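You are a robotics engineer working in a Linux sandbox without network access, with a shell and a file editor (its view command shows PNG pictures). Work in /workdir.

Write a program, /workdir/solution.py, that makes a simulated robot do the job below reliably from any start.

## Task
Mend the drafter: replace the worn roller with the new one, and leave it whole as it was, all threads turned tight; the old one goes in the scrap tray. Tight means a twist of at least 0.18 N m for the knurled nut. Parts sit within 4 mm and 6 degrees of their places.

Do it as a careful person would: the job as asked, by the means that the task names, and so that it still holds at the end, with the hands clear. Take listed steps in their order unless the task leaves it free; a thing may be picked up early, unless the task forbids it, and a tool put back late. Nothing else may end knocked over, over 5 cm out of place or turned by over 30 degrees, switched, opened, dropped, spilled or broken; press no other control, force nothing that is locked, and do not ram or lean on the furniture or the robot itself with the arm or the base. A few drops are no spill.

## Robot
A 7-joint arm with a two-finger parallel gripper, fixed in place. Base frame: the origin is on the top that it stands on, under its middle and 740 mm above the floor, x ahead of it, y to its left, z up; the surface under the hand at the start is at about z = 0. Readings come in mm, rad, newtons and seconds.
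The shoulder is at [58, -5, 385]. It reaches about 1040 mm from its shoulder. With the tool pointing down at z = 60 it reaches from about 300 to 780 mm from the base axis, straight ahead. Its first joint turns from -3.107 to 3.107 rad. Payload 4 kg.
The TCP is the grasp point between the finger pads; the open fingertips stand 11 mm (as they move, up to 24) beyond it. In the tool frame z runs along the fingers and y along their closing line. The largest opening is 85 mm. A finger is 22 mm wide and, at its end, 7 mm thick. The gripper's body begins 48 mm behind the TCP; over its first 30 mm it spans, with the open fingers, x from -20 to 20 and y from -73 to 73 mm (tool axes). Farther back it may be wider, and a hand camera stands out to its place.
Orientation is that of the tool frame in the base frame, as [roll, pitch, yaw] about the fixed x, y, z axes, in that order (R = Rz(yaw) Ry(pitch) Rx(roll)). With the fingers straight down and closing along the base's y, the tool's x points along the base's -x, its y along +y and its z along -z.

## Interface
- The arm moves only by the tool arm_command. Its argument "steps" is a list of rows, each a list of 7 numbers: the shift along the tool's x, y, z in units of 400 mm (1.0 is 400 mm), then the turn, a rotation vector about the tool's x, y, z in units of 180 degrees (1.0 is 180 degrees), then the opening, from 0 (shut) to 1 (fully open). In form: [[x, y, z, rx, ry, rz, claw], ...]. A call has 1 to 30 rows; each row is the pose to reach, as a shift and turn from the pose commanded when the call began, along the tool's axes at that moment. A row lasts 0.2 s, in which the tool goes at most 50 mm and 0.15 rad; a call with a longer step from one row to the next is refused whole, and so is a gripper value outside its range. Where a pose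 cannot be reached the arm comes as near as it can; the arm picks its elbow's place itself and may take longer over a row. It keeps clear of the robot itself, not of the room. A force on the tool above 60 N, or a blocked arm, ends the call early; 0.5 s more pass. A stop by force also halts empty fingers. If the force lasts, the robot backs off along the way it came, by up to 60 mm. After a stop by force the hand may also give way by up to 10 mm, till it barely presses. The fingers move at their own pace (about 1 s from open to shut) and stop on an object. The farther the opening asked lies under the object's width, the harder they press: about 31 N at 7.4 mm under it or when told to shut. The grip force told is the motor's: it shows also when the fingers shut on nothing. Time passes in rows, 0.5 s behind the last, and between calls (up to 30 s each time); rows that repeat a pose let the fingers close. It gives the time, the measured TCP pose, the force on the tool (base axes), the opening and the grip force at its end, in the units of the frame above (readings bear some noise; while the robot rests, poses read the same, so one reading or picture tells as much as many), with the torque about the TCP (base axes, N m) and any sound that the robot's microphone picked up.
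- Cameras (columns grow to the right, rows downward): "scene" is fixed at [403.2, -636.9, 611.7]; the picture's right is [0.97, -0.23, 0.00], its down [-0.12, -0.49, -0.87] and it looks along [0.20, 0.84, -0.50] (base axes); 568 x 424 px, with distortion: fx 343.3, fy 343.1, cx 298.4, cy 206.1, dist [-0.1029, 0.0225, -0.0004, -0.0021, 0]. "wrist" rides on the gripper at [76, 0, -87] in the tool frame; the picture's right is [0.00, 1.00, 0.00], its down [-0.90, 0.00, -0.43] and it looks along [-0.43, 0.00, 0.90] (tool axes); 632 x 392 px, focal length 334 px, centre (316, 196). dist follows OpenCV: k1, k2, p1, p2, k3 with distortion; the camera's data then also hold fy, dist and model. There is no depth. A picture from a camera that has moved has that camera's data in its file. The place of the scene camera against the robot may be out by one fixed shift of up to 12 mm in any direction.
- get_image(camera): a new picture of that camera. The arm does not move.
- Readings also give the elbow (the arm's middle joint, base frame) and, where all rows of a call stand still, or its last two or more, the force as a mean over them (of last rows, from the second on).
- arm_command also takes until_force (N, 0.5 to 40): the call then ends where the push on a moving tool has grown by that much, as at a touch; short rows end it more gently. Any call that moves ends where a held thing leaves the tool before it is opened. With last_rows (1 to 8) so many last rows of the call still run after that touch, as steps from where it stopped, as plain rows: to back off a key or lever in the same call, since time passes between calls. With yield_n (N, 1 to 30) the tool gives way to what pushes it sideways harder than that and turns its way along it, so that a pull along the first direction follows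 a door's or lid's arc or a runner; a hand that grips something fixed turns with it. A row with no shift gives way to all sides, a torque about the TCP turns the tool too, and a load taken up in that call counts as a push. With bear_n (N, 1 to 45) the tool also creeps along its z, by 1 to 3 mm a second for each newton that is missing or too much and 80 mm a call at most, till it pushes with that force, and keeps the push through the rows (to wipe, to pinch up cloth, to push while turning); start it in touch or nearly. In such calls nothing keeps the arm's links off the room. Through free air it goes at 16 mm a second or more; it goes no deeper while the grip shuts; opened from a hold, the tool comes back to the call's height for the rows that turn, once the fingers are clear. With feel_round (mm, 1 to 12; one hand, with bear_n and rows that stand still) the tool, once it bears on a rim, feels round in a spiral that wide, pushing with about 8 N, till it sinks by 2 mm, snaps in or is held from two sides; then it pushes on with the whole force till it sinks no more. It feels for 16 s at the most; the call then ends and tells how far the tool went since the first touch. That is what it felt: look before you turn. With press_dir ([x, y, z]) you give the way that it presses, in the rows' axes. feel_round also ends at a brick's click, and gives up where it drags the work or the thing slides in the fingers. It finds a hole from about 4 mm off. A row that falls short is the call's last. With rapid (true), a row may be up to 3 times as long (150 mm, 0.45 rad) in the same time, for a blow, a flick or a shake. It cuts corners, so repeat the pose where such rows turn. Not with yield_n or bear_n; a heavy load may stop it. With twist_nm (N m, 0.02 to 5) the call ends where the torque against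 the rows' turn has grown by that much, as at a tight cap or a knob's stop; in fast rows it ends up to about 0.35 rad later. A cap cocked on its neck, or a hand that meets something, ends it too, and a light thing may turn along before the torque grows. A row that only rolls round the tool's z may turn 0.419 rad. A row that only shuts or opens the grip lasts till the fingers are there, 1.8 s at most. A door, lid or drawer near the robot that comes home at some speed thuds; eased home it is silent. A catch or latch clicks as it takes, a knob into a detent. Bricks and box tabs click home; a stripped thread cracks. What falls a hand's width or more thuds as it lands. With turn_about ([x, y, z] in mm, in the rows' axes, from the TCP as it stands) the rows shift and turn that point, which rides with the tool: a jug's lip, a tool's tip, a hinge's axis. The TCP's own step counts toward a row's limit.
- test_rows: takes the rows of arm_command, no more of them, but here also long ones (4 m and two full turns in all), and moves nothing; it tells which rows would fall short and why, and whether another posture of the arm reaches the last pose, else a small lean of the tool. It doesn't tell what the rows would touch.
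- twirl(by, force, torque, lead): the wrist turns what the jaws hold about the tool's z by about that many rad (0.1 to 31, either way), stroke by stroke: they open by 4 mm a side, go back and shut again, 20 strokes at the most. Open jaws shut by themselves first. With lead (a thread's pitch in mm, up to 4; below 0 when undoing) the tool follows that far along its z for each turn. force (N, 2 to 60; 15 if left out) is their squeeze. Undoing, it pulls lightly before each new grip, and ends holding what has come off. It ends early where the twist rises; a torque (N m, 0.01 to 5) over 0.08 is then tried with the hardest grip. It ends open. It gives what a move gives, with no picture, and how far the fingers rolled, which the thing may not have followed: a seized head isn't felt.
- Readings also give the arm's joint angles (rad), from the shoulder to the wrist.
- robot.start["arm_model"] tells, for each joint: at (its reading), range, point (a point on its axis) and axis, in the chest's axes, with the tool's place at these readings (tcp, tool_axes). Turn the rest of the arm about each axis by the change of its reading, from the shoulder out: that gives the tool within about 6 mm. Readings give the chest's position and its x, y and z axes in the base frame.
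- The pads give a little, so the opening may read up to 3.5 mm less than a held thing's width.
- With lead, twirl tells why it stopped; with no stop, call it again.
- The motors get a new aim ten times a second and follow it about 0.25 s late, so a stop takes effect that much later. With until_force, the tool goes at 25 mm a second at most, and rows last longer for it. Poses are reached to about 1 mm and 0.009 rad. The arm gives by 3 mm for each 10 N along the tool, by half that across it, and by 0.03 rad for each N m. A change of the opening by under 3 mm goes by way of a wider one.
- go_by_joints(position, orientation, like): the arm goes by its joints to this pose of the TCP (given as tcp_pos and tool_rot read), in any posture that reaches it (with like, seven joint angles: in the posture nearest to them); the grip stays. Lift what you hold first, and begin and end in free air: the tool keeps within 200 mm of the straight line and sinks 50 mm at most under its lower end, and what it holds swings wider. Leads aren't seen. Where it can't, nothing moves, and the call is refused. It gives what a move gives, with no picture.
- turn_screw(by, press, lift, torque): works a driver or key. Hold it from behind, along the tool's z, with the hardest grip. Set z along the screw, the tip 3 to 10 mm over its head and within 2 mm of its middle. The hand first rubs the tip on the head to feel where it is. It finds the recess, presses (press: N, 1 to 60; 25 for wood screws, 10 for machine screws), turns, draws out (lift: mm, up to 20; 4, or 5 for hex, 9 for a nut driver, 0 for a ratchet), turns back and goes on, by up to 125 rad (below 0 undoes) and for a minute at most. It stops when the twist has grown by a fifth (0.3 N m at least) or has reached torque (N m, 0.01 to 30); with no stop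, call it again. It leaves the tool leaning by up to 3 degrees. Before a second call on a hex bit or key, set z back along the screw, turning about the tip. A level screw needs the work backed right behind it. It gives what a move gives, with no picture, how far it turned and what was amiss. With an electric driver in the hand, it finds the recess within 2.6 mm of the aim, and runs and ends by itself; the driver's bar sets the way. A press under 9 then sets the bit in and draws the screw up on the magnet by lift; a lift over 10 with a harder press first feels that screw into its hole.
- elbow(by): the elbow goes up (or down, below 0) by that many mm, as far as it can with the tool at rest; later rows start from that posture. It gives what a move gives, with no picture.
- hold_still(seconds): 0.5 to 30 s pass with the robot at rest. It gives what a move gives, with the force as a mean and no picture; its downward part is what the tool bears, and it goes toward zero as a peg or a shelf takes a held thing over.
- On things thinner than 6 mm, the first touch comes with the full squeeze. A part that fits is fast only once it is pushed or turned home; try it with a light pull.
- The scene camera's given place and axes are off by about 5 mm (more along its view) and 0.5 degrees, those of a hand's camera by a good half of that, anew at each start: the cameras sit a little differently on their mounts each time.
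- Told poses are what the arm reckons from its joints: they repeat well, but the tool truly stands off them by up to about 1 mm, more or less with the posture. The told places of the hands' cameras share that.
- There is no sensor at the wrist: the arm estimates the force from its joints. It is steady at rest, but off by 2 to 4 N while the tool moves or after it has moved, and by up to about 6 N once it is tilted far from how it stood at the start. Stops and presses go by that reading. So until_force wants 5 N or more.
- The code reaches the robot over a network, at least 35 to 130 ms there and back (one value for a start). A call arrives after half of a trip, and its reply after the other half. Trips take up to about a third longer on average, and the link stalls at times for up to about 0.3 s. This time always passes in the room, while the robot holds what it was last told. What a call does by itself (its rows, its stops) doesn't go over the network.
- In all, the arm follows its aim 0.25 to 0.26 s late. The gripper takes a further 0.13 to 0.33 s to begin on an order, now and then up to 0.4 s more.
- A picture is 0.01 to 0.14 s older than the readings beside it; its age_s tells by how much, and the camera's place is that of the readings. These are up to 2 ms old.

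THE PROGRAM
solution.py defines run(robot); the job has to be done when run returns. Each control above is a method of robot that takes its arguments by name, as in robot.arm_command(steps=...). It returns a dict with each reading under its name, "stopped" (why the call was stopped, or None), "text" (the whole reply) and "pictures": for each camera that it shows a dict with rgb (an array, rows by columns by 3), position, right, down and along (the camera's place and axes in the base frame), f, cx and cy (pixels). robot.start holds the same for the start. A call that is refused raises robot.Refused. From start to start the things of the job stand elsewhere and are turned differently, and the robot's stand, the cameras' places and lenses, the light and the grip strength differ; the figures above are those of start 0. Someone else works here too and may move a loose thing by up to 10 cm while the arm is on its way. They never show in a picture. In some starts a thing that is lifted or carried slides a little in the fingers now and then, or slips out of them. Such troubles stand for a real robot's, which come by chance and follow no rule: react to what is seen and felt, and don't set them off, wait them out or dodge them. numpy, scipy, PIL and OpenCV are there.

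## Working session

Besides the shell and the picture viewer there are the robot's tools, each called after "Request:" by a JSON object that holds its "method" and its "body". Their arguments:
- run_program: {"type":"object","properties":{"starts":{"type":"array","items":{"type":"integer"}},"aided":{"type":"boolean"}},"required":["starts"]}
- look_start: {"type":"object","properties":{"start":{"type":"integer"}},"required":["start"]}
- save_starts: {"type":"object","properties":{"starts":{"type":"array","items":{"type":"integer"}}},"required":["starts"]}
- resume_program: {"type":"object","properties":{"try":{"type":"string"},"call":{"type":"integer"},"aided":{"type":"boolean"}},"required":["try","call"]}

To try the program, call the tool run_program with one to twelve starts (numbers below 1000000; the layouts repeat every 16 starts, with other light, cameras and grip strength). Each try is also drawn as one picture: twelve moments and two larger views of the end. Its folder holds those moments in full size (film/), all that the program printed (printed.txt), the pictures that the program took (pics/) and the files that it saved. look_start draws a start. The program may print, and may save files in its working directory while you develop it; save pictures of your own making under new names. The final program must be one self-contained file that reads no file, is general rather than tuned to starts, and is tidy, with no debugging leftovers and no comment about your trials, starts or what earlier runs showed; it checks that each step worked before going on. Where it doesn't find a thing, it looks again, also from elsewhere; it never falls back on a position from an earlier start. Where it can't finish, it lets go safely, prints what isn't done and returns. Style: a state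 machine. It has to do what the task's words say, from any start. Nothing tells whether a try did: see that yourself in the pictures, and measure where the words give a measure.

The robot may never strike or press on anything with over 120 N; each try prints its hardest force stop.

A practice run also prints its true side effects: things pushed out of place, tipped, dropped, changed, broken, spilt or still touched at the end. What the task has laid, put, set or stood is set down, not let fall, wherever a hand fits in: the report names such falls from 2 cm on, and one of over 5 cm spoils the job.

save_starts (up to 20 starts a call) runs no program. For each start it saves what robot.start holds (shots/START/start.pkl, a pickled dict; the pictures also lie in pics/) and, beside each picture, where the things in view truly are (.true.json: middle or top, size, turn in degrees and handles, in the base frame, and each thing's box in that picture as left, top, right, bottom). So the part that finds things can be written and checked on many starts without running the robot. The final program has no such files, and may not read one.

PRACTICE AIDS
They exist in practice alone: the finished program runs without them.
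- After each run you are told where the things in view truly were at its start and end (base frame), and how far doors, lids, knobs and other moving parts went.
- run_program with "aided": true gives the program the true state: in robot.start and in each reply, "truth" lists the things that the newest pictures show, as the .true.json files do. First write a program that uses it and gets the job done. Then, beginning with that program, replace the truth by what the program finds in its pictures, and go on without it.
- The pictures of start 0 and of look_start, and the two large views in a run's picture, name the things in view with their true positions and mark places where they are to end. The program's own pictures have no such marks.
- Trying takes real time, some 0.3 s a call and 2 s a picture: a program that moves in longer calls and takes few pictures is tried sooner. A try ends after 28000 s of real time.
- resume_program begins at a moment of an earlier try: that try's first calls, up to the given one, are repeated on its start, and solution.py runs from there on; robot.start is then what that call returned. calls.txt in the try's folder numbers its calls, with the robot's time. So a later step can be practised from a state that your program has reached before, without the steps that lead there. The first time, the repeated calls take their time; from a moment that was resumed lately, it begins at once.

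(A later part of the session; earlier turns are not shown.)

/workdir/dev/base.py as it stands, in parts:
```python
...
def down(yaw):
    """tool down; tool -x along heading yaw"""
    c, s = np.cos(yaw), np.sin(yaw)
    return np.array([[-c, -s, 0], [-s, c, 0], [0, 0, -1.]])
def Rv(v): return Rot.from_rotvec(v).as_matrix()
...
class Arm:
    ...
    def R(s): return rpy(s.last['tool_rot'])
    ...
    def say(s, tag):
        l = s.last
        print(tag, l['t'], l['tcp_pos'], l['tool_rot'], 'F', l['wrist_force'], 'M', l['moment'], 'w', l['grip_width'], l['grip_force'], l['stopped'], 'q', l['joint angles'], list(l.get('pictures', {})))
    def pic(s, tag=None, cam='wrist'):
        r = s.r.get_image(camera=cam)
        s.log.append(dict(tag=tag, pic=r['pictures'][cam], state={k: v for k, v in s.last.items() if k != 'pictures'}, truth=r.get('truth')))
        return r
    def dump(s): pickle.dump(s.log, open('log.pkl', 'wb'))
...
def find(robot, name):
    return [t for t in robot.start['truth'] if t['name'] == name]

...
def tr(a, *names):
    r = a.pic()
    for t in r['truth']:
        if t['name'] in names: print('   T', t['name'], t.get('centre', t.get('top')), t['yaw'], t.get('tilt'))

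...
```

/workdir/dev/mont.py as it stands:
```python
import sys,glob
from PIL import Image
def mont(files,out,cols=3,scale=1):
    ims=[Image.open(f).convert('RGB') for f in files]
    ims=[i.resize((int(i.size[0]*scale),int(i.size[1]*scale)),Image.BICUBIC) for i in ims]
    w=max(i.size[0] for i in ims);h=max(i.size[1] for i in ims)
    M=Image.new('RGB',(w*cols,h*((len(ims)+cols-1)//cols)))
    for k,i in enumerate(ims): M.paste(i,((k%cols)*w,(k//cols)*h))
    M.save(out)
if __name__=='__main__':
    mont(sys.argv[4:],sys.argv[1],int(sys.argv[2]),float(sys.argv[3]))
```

Request:
{"method": "resume_program", "body": {"try": "runs/005_start0", "call": 117, "aided": true}}

```text
start 0: the program ran to its end; ended at 558 s after 38 calls; force stops 0; side effects: none; picture: runs/006_start0/film.png
truly, at the start (base frame, mm): drafter stand middle [533.0, 159.0, 49.0], turned 48.0 degrees; roller middle [499.0, 122.0, 62.0], turned 48.0 degrees; roller middle [149.0, 231.0, 14.0], turned -13.0 degrees; roller middle [566.0, 196.0, 62.0], turned 48.0 degrees; weighting arm middle [533.0, 159.0, 80.0], turned 48.0 degrees; knurled nut middle [470.0, 89.0, 98.0], turned 48.0 degrees; knurled nut middle [596.0, 229.0, 98.0], turned 48.0 degrees; worn roller middle [533.0, 159.0, 62.0], turned 48.0 degrees; draft scrap top [766.0, 129.0, 4.0], turned -8.0 degrees; spare roller board middle [282.0, 145.0, 17.0], turned 9.0 degrees; drafter leaflet middle [527.0, 444.0, 133.0], turned -2.0 degrees
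truly, at the end (base frame, mm): drafter stand middle [533.0, 159.0, 49.0], turned 48.0 degrees; roller middle [499.0, 122.0, 62.0], turned 48.0 degrees; roller middle [149.0, 231.0, 14.0], turned -13.0 degrees; roller middle [566.0, 196.0, 62.0], turned 48.0 degrees; weighting arm middle [480.0, -90.0, 10.0], turned 10.0 degrees; knurled nut middle [440.0, -29.0, 8.0], turned 46.0 degrees; knurled nut middle [500.0, -30.0, 8.0], turned -8.0 degrees; worn roller middle [533.0, 159.0, 62.0], turned 48.0 degrees; draft scrap top [766.0, 129.0, 4.0], turned -8.0 degrees; scrap tray middle [766.0, 129.0, 16.0], turned -8.0 degrees; drafter leaflet middle [527.0, 444.0, 133.0], turned -2.0 degrees; spare roller board middle [282.0, 145.0, 17.0], turned 9.0 degrees
005, 0.843] F [-0.4, 0.0, 1.3] M [-0.22, -0.02, -0.16] w 84.8 0.1 None q [0.368, 0.883, -0.052, 1.318, 0.045, 0.937, 0.415] []
move 532.4 [532.2, 159.3, 170.5] [3.14, 0.0, 0.838] F [-1.2, -0.8, 2.6] M [-0.03, -0.21, -0.03] w 42.3 0.1 None q [0.302, 0.716, -0.037, 1.642, 0.037, 0.782, 0.483] []
move 534.7 [533.1, 158.9, 101.5] [3.14, 0.002, 0.838] F [-1.1, -1.2, 0.8] M [0.01, -0.18, 0.06] w 42.3 0.0 None q [0.302, 0.843, -0.031, 1.667, 0.045, 0.632, 0.476] []
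move 537.3 [533.2, 158.9, 102.0] [3.14, 0.0, 0.838] F [-1.5, -0.9, 0.6] M [-0.04, -0.18, -0.1] w 26.0 30.9 None q [0.302, 0.843, -0.033, 1.669, 0.044, 0.63, 0.478] []
move 539.8 [532.6, 159.4, 129.7] [-3.136, 0.005, 0.838] F [-0.2, -0.6, -1.2] M [-0.14, -0.08, -0.08] w 26.0 31.1 None q [0.295, 0.792, -0.042, 1.653, 0.042, 0.703, 0.482] []
move 541.5 [533.6, 159.6, 169.7] [3.14, 0.0, 0.838] F [-1.1, 0.8, -1.3] M [-0.23, -0.08, -0.05] w 26.0 30.8 None q [0.297, 0.721, -0.044, 1.635, 0.044, 0.785, 0.476] []
wall 89.90383744239807
move 543.5 [478.5, -91.0, 170.0] [-3.14, -0.002, 0.173] F [-1.2, -1.3, -1.4] M [0.02, -0.04, -0.03] w 26.0 31.0 None q [-0.155, 0.602, 0.091, 1.897, -0.089, 0.644, 0.475] []
move 544.7 [480.5, -89.0, 44.2] [3.142, -0.002, 0.173] F [-1.1, -0.7, -0.5] M [0.06, -0.08, 0.01] w 26.0 30.7 None q [-0.178, 0.887, 0.047, 1.922, -0.112, 0.333, 0.487] []
move 547.4 [480.4, -90.0, 32.0] [3.142, -0.002, 0.173] F [-0.7, -0.6, 0.0] M [-0.13, -0.08, -0.09] w 26.0 30.9 stopped in row 9: the force on the tool changed by as much as was asked; the commanded pose now lies on the row's line, as far along as the tool got q [-0.183, 0.916, 0.044, 1.918, -0.112, 0.309, 0.49] []
move 549.6 [479.4, -89.7, 31.9] [3.14, -0.002, 0.173] F [-1.0, -0.2, 1.2] M [-0.18, -0.16, -0.18] w 45.6 0.1 None q [-0.183, 0.915, 0.044, 1.922, -0.112, 0.305, 0.49] []
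move 551.2 [480.5, -90.6, 170.7] [3.14, -0.004, 0.173] F [-1.3, -1.0, 1.1] M [0.03, -0.04, -0.14] w 85.1 0.1 None q [-0.159, 0.604, 0.08, 1.892, -0.075, 0.644, 0.457] []
   T weighting arm [480.0, -90.0, 10.0] 10.0 0
   T knurled nut [440.0, -29.0, 8.0] 46.0 0
   T knurled nut [500.0, -30.0, 8.0] -8.0 0
move 553.9 [533.5, 158.9, 191.4] [-3.138, -0.195, 0.836] F [-0.8, -0.9, 2.4] M [-0.16, 0.05, -0.04] w 85.1 0.0 None q [0.129, 0.62, -0.182, 1.803, -0.005, 0.564, 0.571] []
move 557.9 [533.1, 160.3, 170.8] [3.141, 0.002, -0.729] F [-0.3, -1.5, 1.8] M [0.1, -0.02, -0.03] w 31.9 0.0 None q [0.559, 0.737, 0.379, 1.646, -0.347, 0.829, -0.761] []
wall 109.19275999069214
```

```bash
cd /workdir; d=$(ls -d runs/* | tail -1); echo $d; grep -E "^(wall|stopp|   T)" $d/printed.txt | cut -c1-150; tail -1 $d/calls.txt; ls $d/pics/*.png; python3 dev/mont.py pics/a.png 3 1 $(ls $d/pics/*wrist.png | tail -13)
```

```text
runs/006_start0
wall 3.79899525642395
stopped: it has come off its thread and is still held
wall 45.11718201637268
   T knurled nut [440.0, -29.0, 8.0] 46.0 0
   T knurled nut [500.0, -30.0, 8.0] -8.0 0
wall 71.5225281715393
wall 89.90383744239807
   T weighting arm [480.0, -90.0, 10.0] 10.0 0
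   T knurled nut [440.0, -29.0, 8.0] 46.0 0
   T knurled nut [500.0, -30.0, 8.0] -8.0 0
wall 109.19275999069214
155 558.0 s get_image
runs/006_start0/pics/140_wrist.png
runs/006_start0/pics/148_wrist.png
runs/006_start0/pics/154_wrist.png
runs/006_start0/pics/156_wrist.png
runs/006_start0/pics/158_wrist.png
runs/006_start0/pics/160_wrist.png
runs/006_start0/pics/163_wrist.png
runs/006_start0/pics/165_wrist.png
runs/006_start0/pics/167_wrist.png
runs/006_start0/pics/169_wrist.png
runs/006_start0/pics/172_wrist.png
runs/006_start0/pics/175_wrist.png
runs/006_start0/pics/177_wrist.png
runs/006_start0/pics/179_wrist.png
runs/006_start0/pics/181_wrist.png
```

View /workdir/pics/a.png

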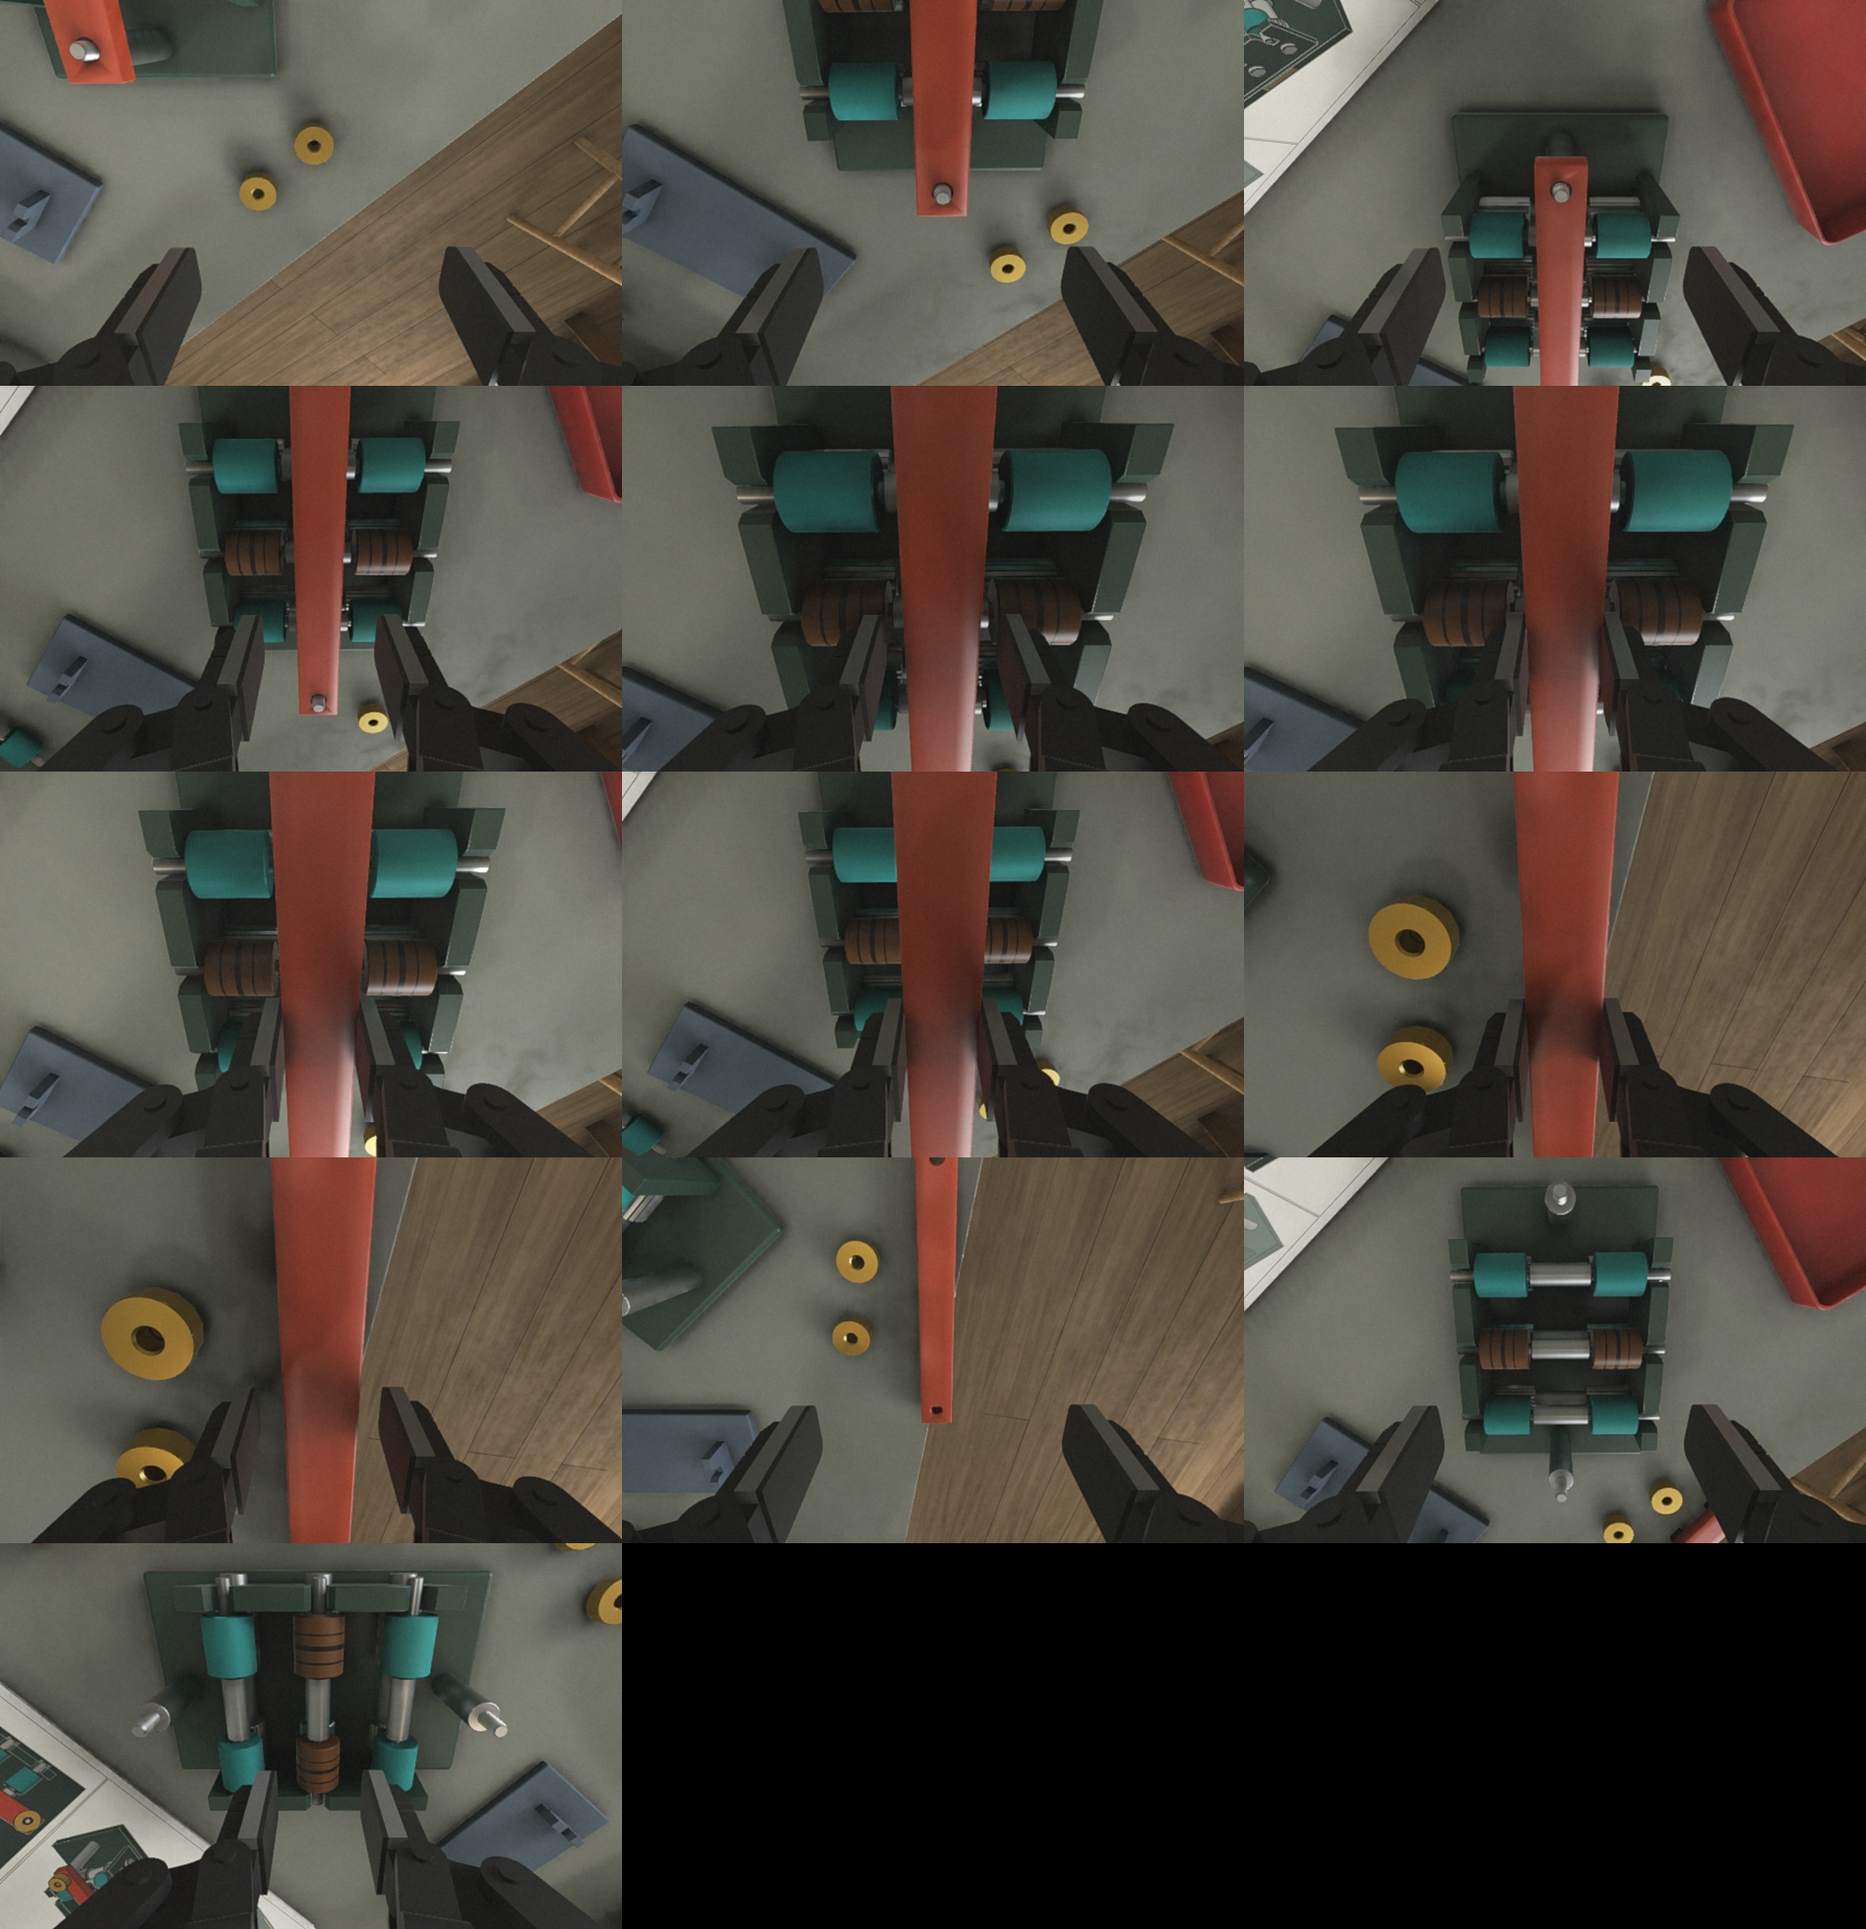

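```bash
cd /workdir; cat >> dev/base.py <<'EOF'

def wrap(a): return (a + np.pi) % (2*np.pi) - np.pi
def azim(p): return np.arctan2(p[1], p[0]-60)
class Arm2(Arm):
    """tracks the commanded pose; heading unwrapped"""
    def __init__(s, robot):
        super().__init__(robot); s.sync()
    def sync(s):
        s.cp, s.cR = s.p, s.R
    def head(s):
        az = azim(s.cp); h = np.arctan2(-s.cR[1,0], -s.cR[0,0])
        return az - np.pi + wrap(h - az + np.pi)
    def go(s, p=None, h=None, claw=None, step=48, turn=0.145, hold=0, tilt=0, **kw):
        p = s.cp.copy() if p is None else np.array(p, float)
        h0 = s.head()
        if h is None: h = h0
        else: h = azim(p) - np.pi + wrap(h - azim(p) + np.pi)
        if claw is not None: s.claw = claw
        L0 = Rot.from_matrix(down(h0).T @ s.cR).as_rotvec(); L1 = np.array([0, tilt, 0.])
        n = max(1, int(np.ceil(np.linalg.norm(p-s.cp)/step)), int(np.ceil(np.hypot(h-h0, np.linalg.norm(L1-L0))/turn)))
        P = [(s.cp+(p-s.cp)*k/n, down(h0+(h-h0)*k/n) @ Rv(L0+(L1-L0)*k/n)) for k in range(1, n+1)]
        P += [P[-1]]*hold
        size = 20 if abs(h-h0) > 2.9 else 30
        for i in range(0, len(P), size):
            ch = P[i:i+size]
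            rows = [[float(x) for x in [*(s.cR.T@(q-s.cp)/400), *(Rot.from_matrix(s.cR.T@R).as_rotvec()/np.pi), s.claw]] for q, R in ch]
            s.last = s.r.arm_command(steps=rows, **kw); s.say('go')
            if s.last['stopped']:
                d = ch[-1][0]-s.cp; L = np.linalg.norm(d)
                if 'until_force' in kw and L > 0: s.cp = s.cp + d/L*((s.p-s.cp)@d/L); s.cR = ch[-1][1]
                else: s.sync()
                break
            s.cp, s.cR = ch[-1]
        return s.last
    def roll(s, by, dz=0, rate=0.41, pre=None, **kw):
        n = int(np.ceil(abs(by)/rate))
        rows = []
        if pre is not None: s.claw = pre; rows.append([0,0,0,0,0,0,pre])
        rows += [[0,0,float(-dz*k/n/400),0,0,float(by*k/n/np.pi),s.claw] for k in range(1, n+1)]
        s.last = s.r.arm_command(steps=rows, **kw); s.say('roll')
        if s.last['stopped']: s.cR = down(np.arctan2(-s.R[1,0], -s.R[0,0]))
        else: s.cp = s.cp + [0,0,dz]; s.cR = s.cR @ Rv([0,0,by])
        return s.last
    def goj(s, p, h):
        goj(s, p, down(h)); s.cp, s.cR = np.array(p, float), down(h)
    def view(s, target, h, z, ang=0.25):
        """camera at height z sees target ang rad off the vertical"""
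        u = np.array([np.cos(h), np.sin(h), 0])
        p = np.array([target[0], target[1], z-87.]) + u*(76 - (z-target[2])*np.tan(ang))
        return s.go(p, h)
EOF
cat dev/base.py > solution.py; cat >> solution.py <<'EOF'
def run(robot):
    a = Arm2(robot); t0=time.time(); print('wall0', t0)
    st = find(robot, 'drafter stand')[0]; c = np.array(st['centre']); y = np.radians(st['yaw'])
    nuts = [np.array(t['centre']) for t in find(robot, 'knurled nut')]
    az = azim(c); e = np.array([np.cos(az), np.sin(az), 0])
    a.go([*a.p[:2], 390])
    m = c - 50*e; m[2] = 390
    h = a.head(); s = 1 if a.last['joint angles'][6] > 0 else -1
    a.goj(m, az-np.pi+s*np.pi/2); a.pic('survey')
    a.go(m, az-np.pi-s*np.pi/2); a.pic('survey')
    hs = sorted([wrap(y+k*np.pi/2-az+np.pi) for k in range(4)], reverse=s<0)
    for q in hs:
        if abs(q) > 2.7: q = np.sign(q)*2.7
        a.view([c[0], c[1], 90], az-np.pi+q, 310, 0.42); a.pic('cal')
    n = nuts[0]; az = azim(n)
    print('wall', time.time()-t0)
    a.go([n[0], n[1], 170], az-np.pi-2.6, claw=40/85); a.pic('prenut')
    a.go([n[0], n[1], 117], step=15); a.pic('atnut')
    for i in range(9):
        a.roll(-5.2, dz=1.03, pre=0, rapid=True)
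        a.go(a.cp+[0,0,3], hold=2)
        if a.last['wrist_force'][2] > -4: break
        a.go(a.cp-[0,0,3])
        a.roll(5.2, pre=38/85)
        print('wall', time.time()-t0)
    tr(a, 'knurled nut', 'drafter stand')
    a.go(a.cp+[0,0,20]); tr(a, 'knurled nut', 'drafter stand')
    a.dump(); print('wall', time.time()-t0)
EOF
```

```text
(no output)
```

Request:
{"method": "run_program", "body": {"starts": [2,3,10,13], "aided": true}}

```text
start 2: the program ran to its end; ended at 77 s after 36 calls; force stops 0; side effects: none; picture: runs/007_start2/film.png
truly, at the start (base frame, mm): drafter stand middle [348.0, 465.0, 49.0], turned -18.0 degrees; roller middle [300.0, 481.0, 62.0], turned -18.0 degrees; roller middle [129.0, 428.0, 14.0], turned -144.0 degrees; roller middle [395.0, 450.0, 62.0], turned -18.0 degrees; weighting arm middle [348.0, 465.0, 80.0], turned -18.0 degrees; knurled nut middle [258.0, 494.0, 98.0], turned -18.0 degrees; knurled nut middle [437.0, 437.0, 98.0], turned -18.0 degrees; worn roller middle [348.0, 465.0, 62.0], turned -18.0 degrees; draft scrap top [446.0, 692.0, 4.0], turned 47.0 degrees; spare roller board middle [86.0, 322.0, 17.0], turned 38.0 degrees; drafter leaflet middle [87.0, 738.0, 133.0], turned 31.0 degrees
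truly, at the end (base frame, mm): drafter stand middle [347.0, 465.0, 49.0], turned -17.0 degrees; roller middle [300.0, 480.0, 62.0], turned -17.0 degrees; roller middle [129.0, 428.0, 14.0], turned -144.0 degrees; roller middle [395.0, 450.0, 62.0], turned -17.0 degrees; weighting arm middle [347.0, 465.0, 80.0], turned -17.0 degrees; knurled nut middle [257.0, 493.0, 102.0], turned 82.0 degrees; knurled nut middle [437.0, 437.0, 98.0], turned -17.0 degrees; worn roller middle [347.0, 465.0, 62.0], turned -17.0 degrees; draft scrap top [446.0, 692.0, 4.0], turned 47.0 degrees; spare roller board middle [86.0, 322.0, 17.0], turned 38.0 degrees; drafter leaflet middle [87.0, 738.0, 133.0], turned 31.0 degrees; scrap tray middle [446.0, 692.0, 16.0], turned 47.0 degrees
0.93, 1.518, 0.977, 1.04, 1.89] []
roll 42.3 [258.2, 494.5, 118.4] [-3.138, 0.0, -1.41] F [2.0, 0.9, 0.7] M [-0.22, 0.45, -0.05] w 38.1 0.0 None q [1.707, 1.056, 0.963, 1.56, -0.963, 1.054, -1.885] []
wall 49.938074350357056
roll 47.6 [258.2, 493.9, 119.3] [3.141, 0.0, -2.489] F [0.6, 0.9, 0.6] M [-0.01, 0.21, -0.23] w 30.1 36.0 None q [0.684, 1.124, -0.99, 1.511, 1.023, 1.084, 1.873] []
go 48.8 [258.3, 494.0, 119.3] [-3.14, -0.002, -2.494] F [1.5, 3.1, -8.2] M [0.0, 0.28, -0.2] w 30.1 35.4 None q [0.686, 1.124, -0.99, 1.51, 1.021, 1.084, 1.871] []
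go 49.7 [258.2, 494.0, 119.3] [-3.14, -0.002, -2.494] F [0.9, 0.2, -0.1] M [-0.01, 0.25, -0.18] w 30.1 36.0 None q [0.686, 1.124, -0.988, 1.508, 1.019, 1.086, 1.871] []
roll 55.1 [257.3, 494.6, 119.3] [-3.14, 0.002, -1.414] F [1.0, -0.4, 0.2] M [0.08, 0.17, -0.12] w 38.1 0.0 None q [1.74, 1.093, 1.042, 1.564, -1.028, 1.107, -1.85] []
wall 70.94766092300415
roll 60.6 [257.6, 493.7, 119.9] [-3.14, 0.005, -2.491] F [-0.7, 0.3, 0.1] M [-0.16, 0.27, -0.08] w 30.1 36.1 None q [0.712, 1.084, -0.916, 1.52, 0.963, 1.031, 1.901] []
go 61.9 [257.6, 493.8, 119.9] [-3.138, 0.005, -2.494] F [0.9, 2.3, -8.6] M [-0.1, 0.18, -0.1] w 30.1 36.0 None q [0.714, 1.082, -0.913, 1.518, 0.96, 1.031, 1.899] []
go 62.7 [257.6, 493.8, 119.9] [-3.138, 0.005, -2.494] F [0.5, -0.3, -0.2] M [-0.15, 0.17, -0.12] w 30.1 35.7 None q [0.716, 1.082, -0.913, 1.517, 0.96, 1.031, 1.899] []
roll 68.1 [257.9, 493.9, 119.6] [3.14, -0.002, -1.419] F [2.3, -0.7, -1.1] M [0.18, 0.48, -0.03] w 38.1 0.0 None q [1.682, 1.031, 0.909, 1.557, -0.915, 1.026, -1.923] []
wall 89.75188136100769
roll 73.6 [258.3, 494.4, 122.0] [3.141, 0.0, -2.487] F [-0.7, -1.8, 2.0] M [-0.15, 0.07, -0.07] w 30.1 35.4 None q [0.714, 1.079, -0.908, 1.51, 0.942, 1.033, 1.923] []
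go 74.8 [258.3, 494.4, 122.0] [-3.141, 0.0, -2.491] F [1.0, 3.0, -3.7] M [-0.07, 0.14, -0.09] w 30.1 36.1 None q [0.714, 1.079, -0.908, 1.511, 0.942, 1.031, 1.92] []
   T drafter stand [348.0, 465.0, 49.0] -18.0 0
   T knurled nut [258.0, 494.0, 102.0] 93.0 0
   T knurled nut [437.0, 437.0, 98.0] -18.0 0
go 76.4 [257.9, 493.6, 144.3] [3.14, -0.002, -2.491] F [1.9, 2.2, 1.7] M [-0.24, 0.31, -0.11] w 0.0 28.6 stopped in row 1: the held thing left the tool; the commanded pose is now the measured one q [0.703, 1.045, -0.932, 1.503, 0.911, 1.07, 1.939] []
   T drafter stand [347.0, 465.0, 49.0] -17.0 0
   T knurled nut [257.0, 493.0, 102.0] 82.0 0
   T knurled nut [437.0, 437.0, 98.0] -17.0 0
wall 107.37897086143494

start 3: the program ran to its end; ended at 106 s after 48 calls; force stops 0; side effects: draft nut is still touched; picture: runs/007_start3/film.png
truly, at the start (base frame, mm): drafter stand middle [492.0, 235.0, 49.0], turned 33.0 degrees; roller middle [450.0, 208.0, 62.0], turned 33.0 degrees; roller middle [359.0, 368.0, 14.0], turned 44.0 degrees; roller middle [534.0, 262.0, 62.0], turned 33.0 degrees; weighting arm middle [492.0, 235.0, 80.0], turned 33.0 degrees; knurled nut middle [413.0, 184.0, 98.0], turned 33.0 degrees; knurled nut middle [571.0, 286.0, 98.0], turned 33.0 degrees; worn roller middle [492.0, 235.0, 62.0], turned 33.0 degrees; draft scrap top [544.0, 515.0, 4.0], turned 61.0 degrees; drafter leaflet middle [165.0, 489.0, 133.0], turned 50.0 degrees; spare roller board middle [183.0, 117.0, 17.0], turned 59.0 degrees
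truly, at the end (base frame, mm): drafter stand middle [492.0, 235.0, 49.0], turned 33.0 degrees; roller middle [450.0, 208.0, 62.0], turned 33.0 degrees; roller middle [359.0, 368.0, 14.0], turned 44.0 degrees; roller middle [534.0, 262.0, 62.0], turned 33.0 degrees; weighting arm middle [492.0, 235.0, 80.0], turned 33.0 degrees; knurled nut middle [414.0, 183.0, 129.0], turned -44.0 degrees; knurled nut middle [571.0, 286.0, 98.0], turned 33.0 degrees; worn roller middle [492.0, 235.0, 62.0], turned 33.0 degrees; draft scrap top [544.0, 515.0, 4.0], turned 61.0 degrees; spare roller board middle [183.0, 117.0, 17.0], turned 59.0 degrees; scrap tray middle [544.0, 515.0, 16.0], turned 61.0 degrees; drafter leaflet middle [165.0, 489.0, 133.0], turned 50.0 degrees
3, 3.084] F [1.0, -0.1, 0.6] M [0.21, 0.24, 0.2] w 29.9 30.3 None q [-0.103, 0.908, -0.894, 1.997, 1.038, 0.789, 1.656] []
roll 75.1 [413.2, 184.1, 120.6] [-3.138, 0.004, -2.122] F [0.7, 0.2, -1.3] M [-0.05, 0.15, 0.12] w 38.1 0.2 None q [1.082, 0.852, 0.909, 2.049, -1.016, 0.773, -1.648] []
wall 100.23559951782227
roll 80.1 [412.8, 184.5, 121.6] [3.14, 0.004, 3.082] F [-0.6, 0.3, -1.2] M [0.24, 0.14, 0.13] w 29.9 31.1 None q [-0.089, 0.888, -0.867, 2.004, 1.028, 0.764, 1.66] []
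go 81.3 [412.8, 184.5, 121.6] [3.14, 0.004, 3.079] F [0.7, 0.2, -10.4] M [0.27, 0.12, 0.14] w 29.9 31.1 None q [-0.087, 0.888, -0.866, 2.004, 1.026, 0.763, 1.658] []
go 82.0 [412.8, 184.5, 121.6] [3.14, 0.004, 3.079] F [-0.3, -0.9, -5.0] M [0.25, 0.17, 0.12] w 29.9 30.3 None q [-0.087, 0.888, -0.866, 2.004, 1.026, 0.763, 1.658] []
roll 87.3 [413.1, 184.5, 122.3] [-3.14, 0.0, -2.124] F [0.7, 0.6, 0.1] M [-0.17, 0.2, 0.13] w 38.1 0.0 None q [1.114, 0.876, 0.967, 2.046, -1.04, 0.82, -1.628] []
wall 117.02988243103027
roll 92.1 [413.0, 184.4, 122.8] [-3.14, 0.005, 3.087] F [0.9, -0.1, -1.1] M [0.09, 0.21, 0.27] w 29.6 31.2 None q [-0.087, 0.887, -0.871, 2.002, 1.026, 0.771, 1.665] []
go 93.3 [413.0, 184.4, 122.8] [3.142, 0.003, 3.084] F [2.2, 0.3, -10.8] M [0.16, 0.21, 0.28] w 29.6 30.5 None q [-0.087, 0.887, -0.869, 2.002, 1.023, 0.77, 1.663] []
go 94.1 [413.0, 184.4, 122.8] [3.142, 0.003, 3.084] F [0.3, -0.8, -2.5] M [0.11, 0.23, 0.29] w 29.6 30.9 None q [-0.087, 0.887, -0.869, 2.002, 1.023, 0.77, 1.665] []
roll 98.9 [413.6, 184.6, 123.5] [-3.138, -0.002, -2.122] F [0.5, 0.6, -1.6] M [-0.13, 0.17, 0.25] w 37.7 0.1 None q [1.114, 0.874, 0.967, 2.042, -1.035, 0.82, -1.634] []
wall 134.82492589950562
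roll 103.9 [412.7, 183.9, 124.1] [3.14, 0.0, 3.088] F [-2.6, 1.7, -0.3] M [0.04, 0.17, 0.08] w 29.2 30.9 None q [-0.12, 0.915, -0.925, 1.998, 1.058, 0.813, 1.642] []
go 105.1 [413.0, 183.6, 126.6] [3.142, 0.0, 3.081] F [-0.8, 0.3, -0.8] M [-0.05, 0.12, 0.07] w 29.2 31.3 None q [-0.12, 0.909, -0.929, 1.998, 1.049, 0.817, 1.642] []
   T drafter stand [492.0, 235.0, 49.0] 33.0 0
   T knurled nut [413.0, 184.0, 108.0] -44.0 0
   T knurled nut [571.0, 286.0, 98.0] 33.0 0
go 105.9 [413.2, 183.3, 147.3] [3.142, 0.002, 3.081] F [0.9, -1.3, -0.7] M [0.26, 0.22, 0.18] w 29.2 31.0 None q [-0.147, 0.874, -0.97, 1.986, 0.995, 0.855, 1.684] []
   T drafter stand [492.0, 235.0, 49.0] 33.0 0
   T knurled nut [414.0, 183.0, 129.0] -44.0 0
   T knurled nut [571.0, 286.0, 98.0] 33.0 0
wall 153.27317643165588

start 10: the program ran to its end; ended at 29 s after 23 calls; force stops 0; side effects: none; picture: runs/007_start10/film.png
truly, at the start (base frame, mm): drafter stand middle [74.0, -568.0, 49.0], turned -72.0 degrees; roller middle [58.0, -521.0, 62.0], turned -72.0 degrees; roller middle [123.0, -271.0, 23.0], turned -179.0 degrees; roller middle [90.0, -616.0, 62.0], turned -72.0 degrees; weighting arm middle [74.0, -568.0, 80.0], turned -72.0 degrees; knurled nut middle [45.0, -479.0, 98.0], turned -72.0 degrees; knurled nut middle [104.0, -657.0, 98.0], turned -72.0 degrees; worn roller middle [74.0, -568.0, 62.0], turned -72.0 degrees; draft scrap top [172.0, -820.0, 4.0], turned -61.0 degrees; drafter leaflet middle [429.0, -576.0, 133.0], turned -87.0 degrees; spare roller board middle [165.0, -292.0, 17.0], turned -87.0 degrees; scrap tray middle [172.0, -820.0, 16.0], turned -61.0 degrees
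truly, at the end (base frame, mm): drafter stand middle [74.0, -567.0, 49.0], turned -72.0 degrees; roller middle [59.0, -520.0, 62.0], turned -72.0 degrees; roller middle [123.0, -271.0, 23.0], turned -179.0 degrees; roller middle [90.0, -615.0, 62.0], turned -72.0 degrees; weighting arm middle [74.0, -567.0, 80.0], turned -72.0 degrees; knurled nut middle [45.0, -478.0, 99.0], turned -138.0 degrees; knurled nut middle [104.0, -657.0, 98.0], turned -72.0 degrees; worn roller middle [75.0, -567.0, 62.0], turned -72.0 degrees; draft scrap top [172.0, -820.0, 4.0], turned -61.0 degrees; spare roller board middle [165.0, -292.0, 17.0], turned -87.0 degrees; scrap tray middle [172.0, -820.0, 16.0], turned -61.0 degrees; drafter leaflet middle [429.0, -576.0, 133.0], turned -87.0 degrees
-517.7, 390.0]
tool_rot: [3.141, -0.002, -3.119]
wrist_force: [-0.6, 0.5, 1.4]
moment: [0.16, -0.2, 0.14]
grip_width: 85.2
grip_force: 0.1
joint angles: [-1.515, 0.515, 0.058, 1.22, -0.028, 1.407, -1.548]
elbow: [66.1, -208.1, 750.8]
chest position: [-0.1, -0.1, 384.8]
chest axes: [[1.0, -0.0001, 0.0], [0.0001, 1.0, 0.0], [0.0, 0.0, 1.0]]
go 7.4 [73.1, -518.4, 390.1] [3.14, -0.002, -0.26] F [-0.5, 0.7, 0.8] M [-0.03, -0.08, 0.03] w 85.2 0.1 None q [-1.866, 0.585, -0.592, 1.203, 0.314, 1.442, 1.054] []
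go 8.4 [72.2, -518.2, 390.0] [3.14, -0.002, 0.023] F [-0.5, -0.3, 1.5] M [0.13, -0.17, 0.06] w 85.2 0.1 None q [-1.894, 0.597, -0.649, 1.203, 0.349, 1.449, 1.314] []
go 9.8 [94.9, -561.8, 223.2] [-3.14, 0.0, 0.318] F [-1.3, -0.8, 1.1] M [0.09, -0.18, -0.04] w 85.2 0.0 None q [-1.829, 0.857, -0.63, 1.312, 0.513, 1.134, 1.468] []
go 12.7 [81.4, -588.8, 222.2] [-3.138, 0.002, -1.262] F [-0.6, -0.6, 2.1] M [0.09, -0.11, 0.06] w 85.2 0.0 None q [-1.663, 0.841, -0.255, 1.201, 0.206, 1.126, 0.138] []
go 15.5 [52.7, -575.0, 222.9] [-3.138, 0.0, -2.827] F [0.0, 0.3, 1.3] M [0.05, 0.04, 0.08] w 85.2 0.1 None q [-1.511, 0.785, 0.141, 1.285, -0.113, 1.075, -1.162] []
go 18.1 [64.5, -548.1, 223.0] [-3.138, 0.005, 2.038] F [0.6, 1.1, 0.5] M [-0.19, -0.07, 0.01] w 85.2 0.1 None q [-1.283, 0.761, 0.506, 1.417, -0.393, 1.058, -2.382] []
wall 18.988341093063354
go 19.7 [45.4, -479.1, 169.9] [-3.141, 0.0, 2.077] F [-1.2, 0.9, 0.4] M [-0.11, -0.33, 0.09] w 39.9 0.0 None q [-1.318, 0.714, 0.445, 1.724, -0.405, 0.796, -2.251] []
go 21.1 [45.0, -479.0, 117.1] [-3.141, -0.002, 2.075] F [-0.6, 0.3, 1.4] M [0.0, -0.1, 0.18] w 39.9 0.0 None q [-1.347, 0.81, 0.403, 1.751, -0.468, 0.679, -2.199] []
roll 26.6 [44.5, -479.4, 118.4] [3.141, 0.005, 1.0] F [-3.2, 0.3, -0.3] M [-0.26, -0.3, 0.01] w 29.1 27.5 None q [-2.248, 1.239, -1.258, 1.716, 1.276, 1.229, 1.634] []
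go 27.7 [44.5, -479.4, 118.5] [3.14, 0.003, 0.998] F [-3.1, -1.4, -3.5] M [-0.25, -0.28, 0.06] w 29.1 27.7 None q [-2.248, 1.239, -1.258, 1.714, 1.272, 1.229, 1.637] []
   T drafter stand [74.0, -568.0, 49.0] -72.0 0
   T knurled nut [45.0, -479.0, 99.0] -136.0 0
   T knurled nut [104.0, -657.0, 98.0] -72.0 0
go 28.6 [46.0, -479.8, 143.5] [3.131, 0.002, 1.0] F [0.2, 1.9, 1.8] M [-0.33, -0.1, -0.05] w 0.0 5.7 None q [-2.258, 1.199, -1.29, 1.707, 1.223, 1.25, 1.66] []
   T drafter stand [74.0, -567.0, 49.0] -72.0 0
   T knurled nut [45.0, -478.0, 99.0] -138.0 0
   T knurled nut [104.0, -657.0, 98.0] -72.0 0
wall 42.63886380195618

start 13: the program ran to its end; ended at 105 s after 47 calls; force stops 0; side effects: draft nut is still touched; picture: runs/007_start13/film.png
truly, at the start (base frame, mm): drafter stand middle [590.0, -14.0, 49.0], turned -20.0 degrees; roller middle [543.0, 3.0, 62.0], turned -20.0 degrees; roller middle [359.0, -46.0, 20.0], turned 27.0 degrees; roller middle [637.0, -31.0, 62.0], turned -20.0 degrees; weighting arm middle [590.0, -14.0, 80.0], turned -20.0 degrees; knurled nut middle [502.0, 18.0, 98.0], turned -20.0 degrees; knurled nut middle [679.0, -45.0, 98.0], turned -20.0 degrees; worn roller middle [590.0, -14.0, 62.0], turned -20.0 degrees; draft scrap top [846.0, 28.0, 4.0], turned 0.0 degrees
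truly, at the end (base frame, mm): drafter stand middle [590.0, -14.0, 49.0], turned -20.0 degrees; roller middle [543.0, 3.0, 62.0], turned -20.0 degrees; roller middle [359.0, -46.0, 20.0], turned 27.0 degrees; roller middle [637.0, -31.0, 62.0], turned -20.0 degrees; weighting arm middle [590.0, -14.0, 80.0], turned -20.0 degrees; knurled nut middle [502.0, 18.0, 129.0], turned -90.0 degrees; knurled nut middle [679.0, -45.0, 98.0], turned -20.0 degrees; worn roller middle [590.0, -14.0, 62.0], turned -20.0 degrees; draft scrap top [846.0, 28.0, 4.0], turned 0.0 degrees; spare roller board middle [298.0, 34.0, 17.0], turned 5.0 degrees; drafter leaflet middle [562.0, 306.0, 133.0], turned 7.0 degrees; scrap tray middle [846.0, 28.0, 16.0], turned 0.0 degrees
2.639] F [1.1, -2.8, 1.2] M [-0.04, 0.28, 0.17] w 30.0 39.5 None q [-0.52, 0.97, -0.918, 1.845, 1.018, 0.885, 1.726] []
roll 72.8 [502.3, 18.1, 121.3] [-3.138, 0.0, -2.566] F [1.5, 0.1, 0.8] M [0.04, 0.2, 0.05] w 38.1 0.1 None q [0.641, 0.932, 0.962, 1.894, -1.004, 0.894, -1.723] []
wall 100.42055630683899
roll 78.0 [502.2, 17.1, 122.0] [-3.14, 0.002, 2.646] F [-1.5, -0.6, -0.1] M [-0.34, -0.05, 0.16] w 30.0 39.9 None q [-0.522, 0.969, -0.918, 1.847, 1.018, 0.883, 1.733] []
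go 79.2 [502.2, 17.1, 122.0] [-3.14, 0.002, 2.643] F [2.3, -0.1, -7.0] M [-0.37, -0.08, 0.13] w 30.0 39.7 None q [-0.522, 0.969, -0.918, 1.847, 1.014, 0.883, 1.733] []
go 80.0 [502.3, 17.1, 122.0] [-3.138, 0.002, 2.643] F [-0.8, -1.5, 0.1] M [-0.37, -0.11, 0.15] w 30.0 39.9 None q [-0.52, 0.969, -0.916, 1.845, 1.014, 0.885, 1.731] []
roll 85.0 [502.3, 18.1, 122.9] [-3.138, 0.0, -2.567] F [1.6, 1.3, 0.9] M [-0.18, 0.28, 0.01] w 38.1 0.2 None q [0.641, 0.929, 0.962, 1.894, -0.997, 0.894, -1.728] []
wall 116.66232442855835
roll 90.1 [502.3, 17.1, 122.7] [-3.14, 0.004, 2.643] F [-0.4, -1.5, -3.6] M [-0.15, 0.12, 0.06] w 30.0 40.1 None q [-0.524, 0.967, -0.92, 1.848, 1.018, 0.883, 1.73] []
go 91.3 [502.3, 17.0, 122.7] [-3.14, 0.003, 2.639] F [2.9, -1.9, -9.1] M [-0.07, 0.08, 0.02] w 30.0 40.1 None q [-0.524, 0.967, -0.918, 1.848, 1.016, 0.881, 1.728] []
go 92.1 [502.3, 17.1, 122.7] [-3.14, 0.002, 2.639] F [0.5, -3.0, -4.4] M [-0.08, 0.06, 0.05] w 30.0 39.5 None q [-0.524, 0.967, -0.918, 1.847, 1.016, 0.883, 1.728] []
roll 97.5 [502.4, 18.2, 123.7] [-3.138, 0.002, -2.566] F [1.5, 1.0, 1.9] M [-0.24, 0.39, 0.12] w 37.7 0.1 None q [0.642, 0.925, 0.963, 1.897, -0.998, 0.892, -1.726] []
wall 137.4862458705902
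roll 102.5 [502.5, 17.7, 123.8] [3.141, 0.003, 2.644] F [2.0, -0.1, -0.2] M [-0.25, 0.34, 0.02] w 30.0 40.1 None q [-0.525, 0.967, -0.925, 1.848, 1.018, 0.887, 1.731] []
go 103.7 [502.0, 18.0, 127.1] [-3.142, 0.0, 2.641] F [1.2, 0.4, 0.7] M [-0.02, 0.2, 0.09] w 30.0 39.7 None q [-0.529, 0.962, -0.929, 1.847, 1.005, 0.89, 1.737] []
   T drafter stand [590.0, -14.0, 49.0] -20.0 0
   T knurled nut [502.0, 18.0, 108.0] -90.0 0
   T knurled nut [679.0, -45.0, 98.0] -20.0 0
go 104.5 [502.2, 17.7, 147.9] [3.14, 0.002, 2.641] F [1.7, 0.7, 0.1] M [-0.17, 0.24, 0.02] w 30.0 39.7 None q [-0.546, 0.927, -0.962, 1.836, 0.962, 0.927, 1.766] []
   T drafter stand [590.0, -14.0, 49.0] -20.0 0
   T knurled nut [502.0, 18.0, 129.0] -90.0 0
   T knurled nut [679.0, -45.0, 98.0] -20.0 0
wall 154.24222230911255
```

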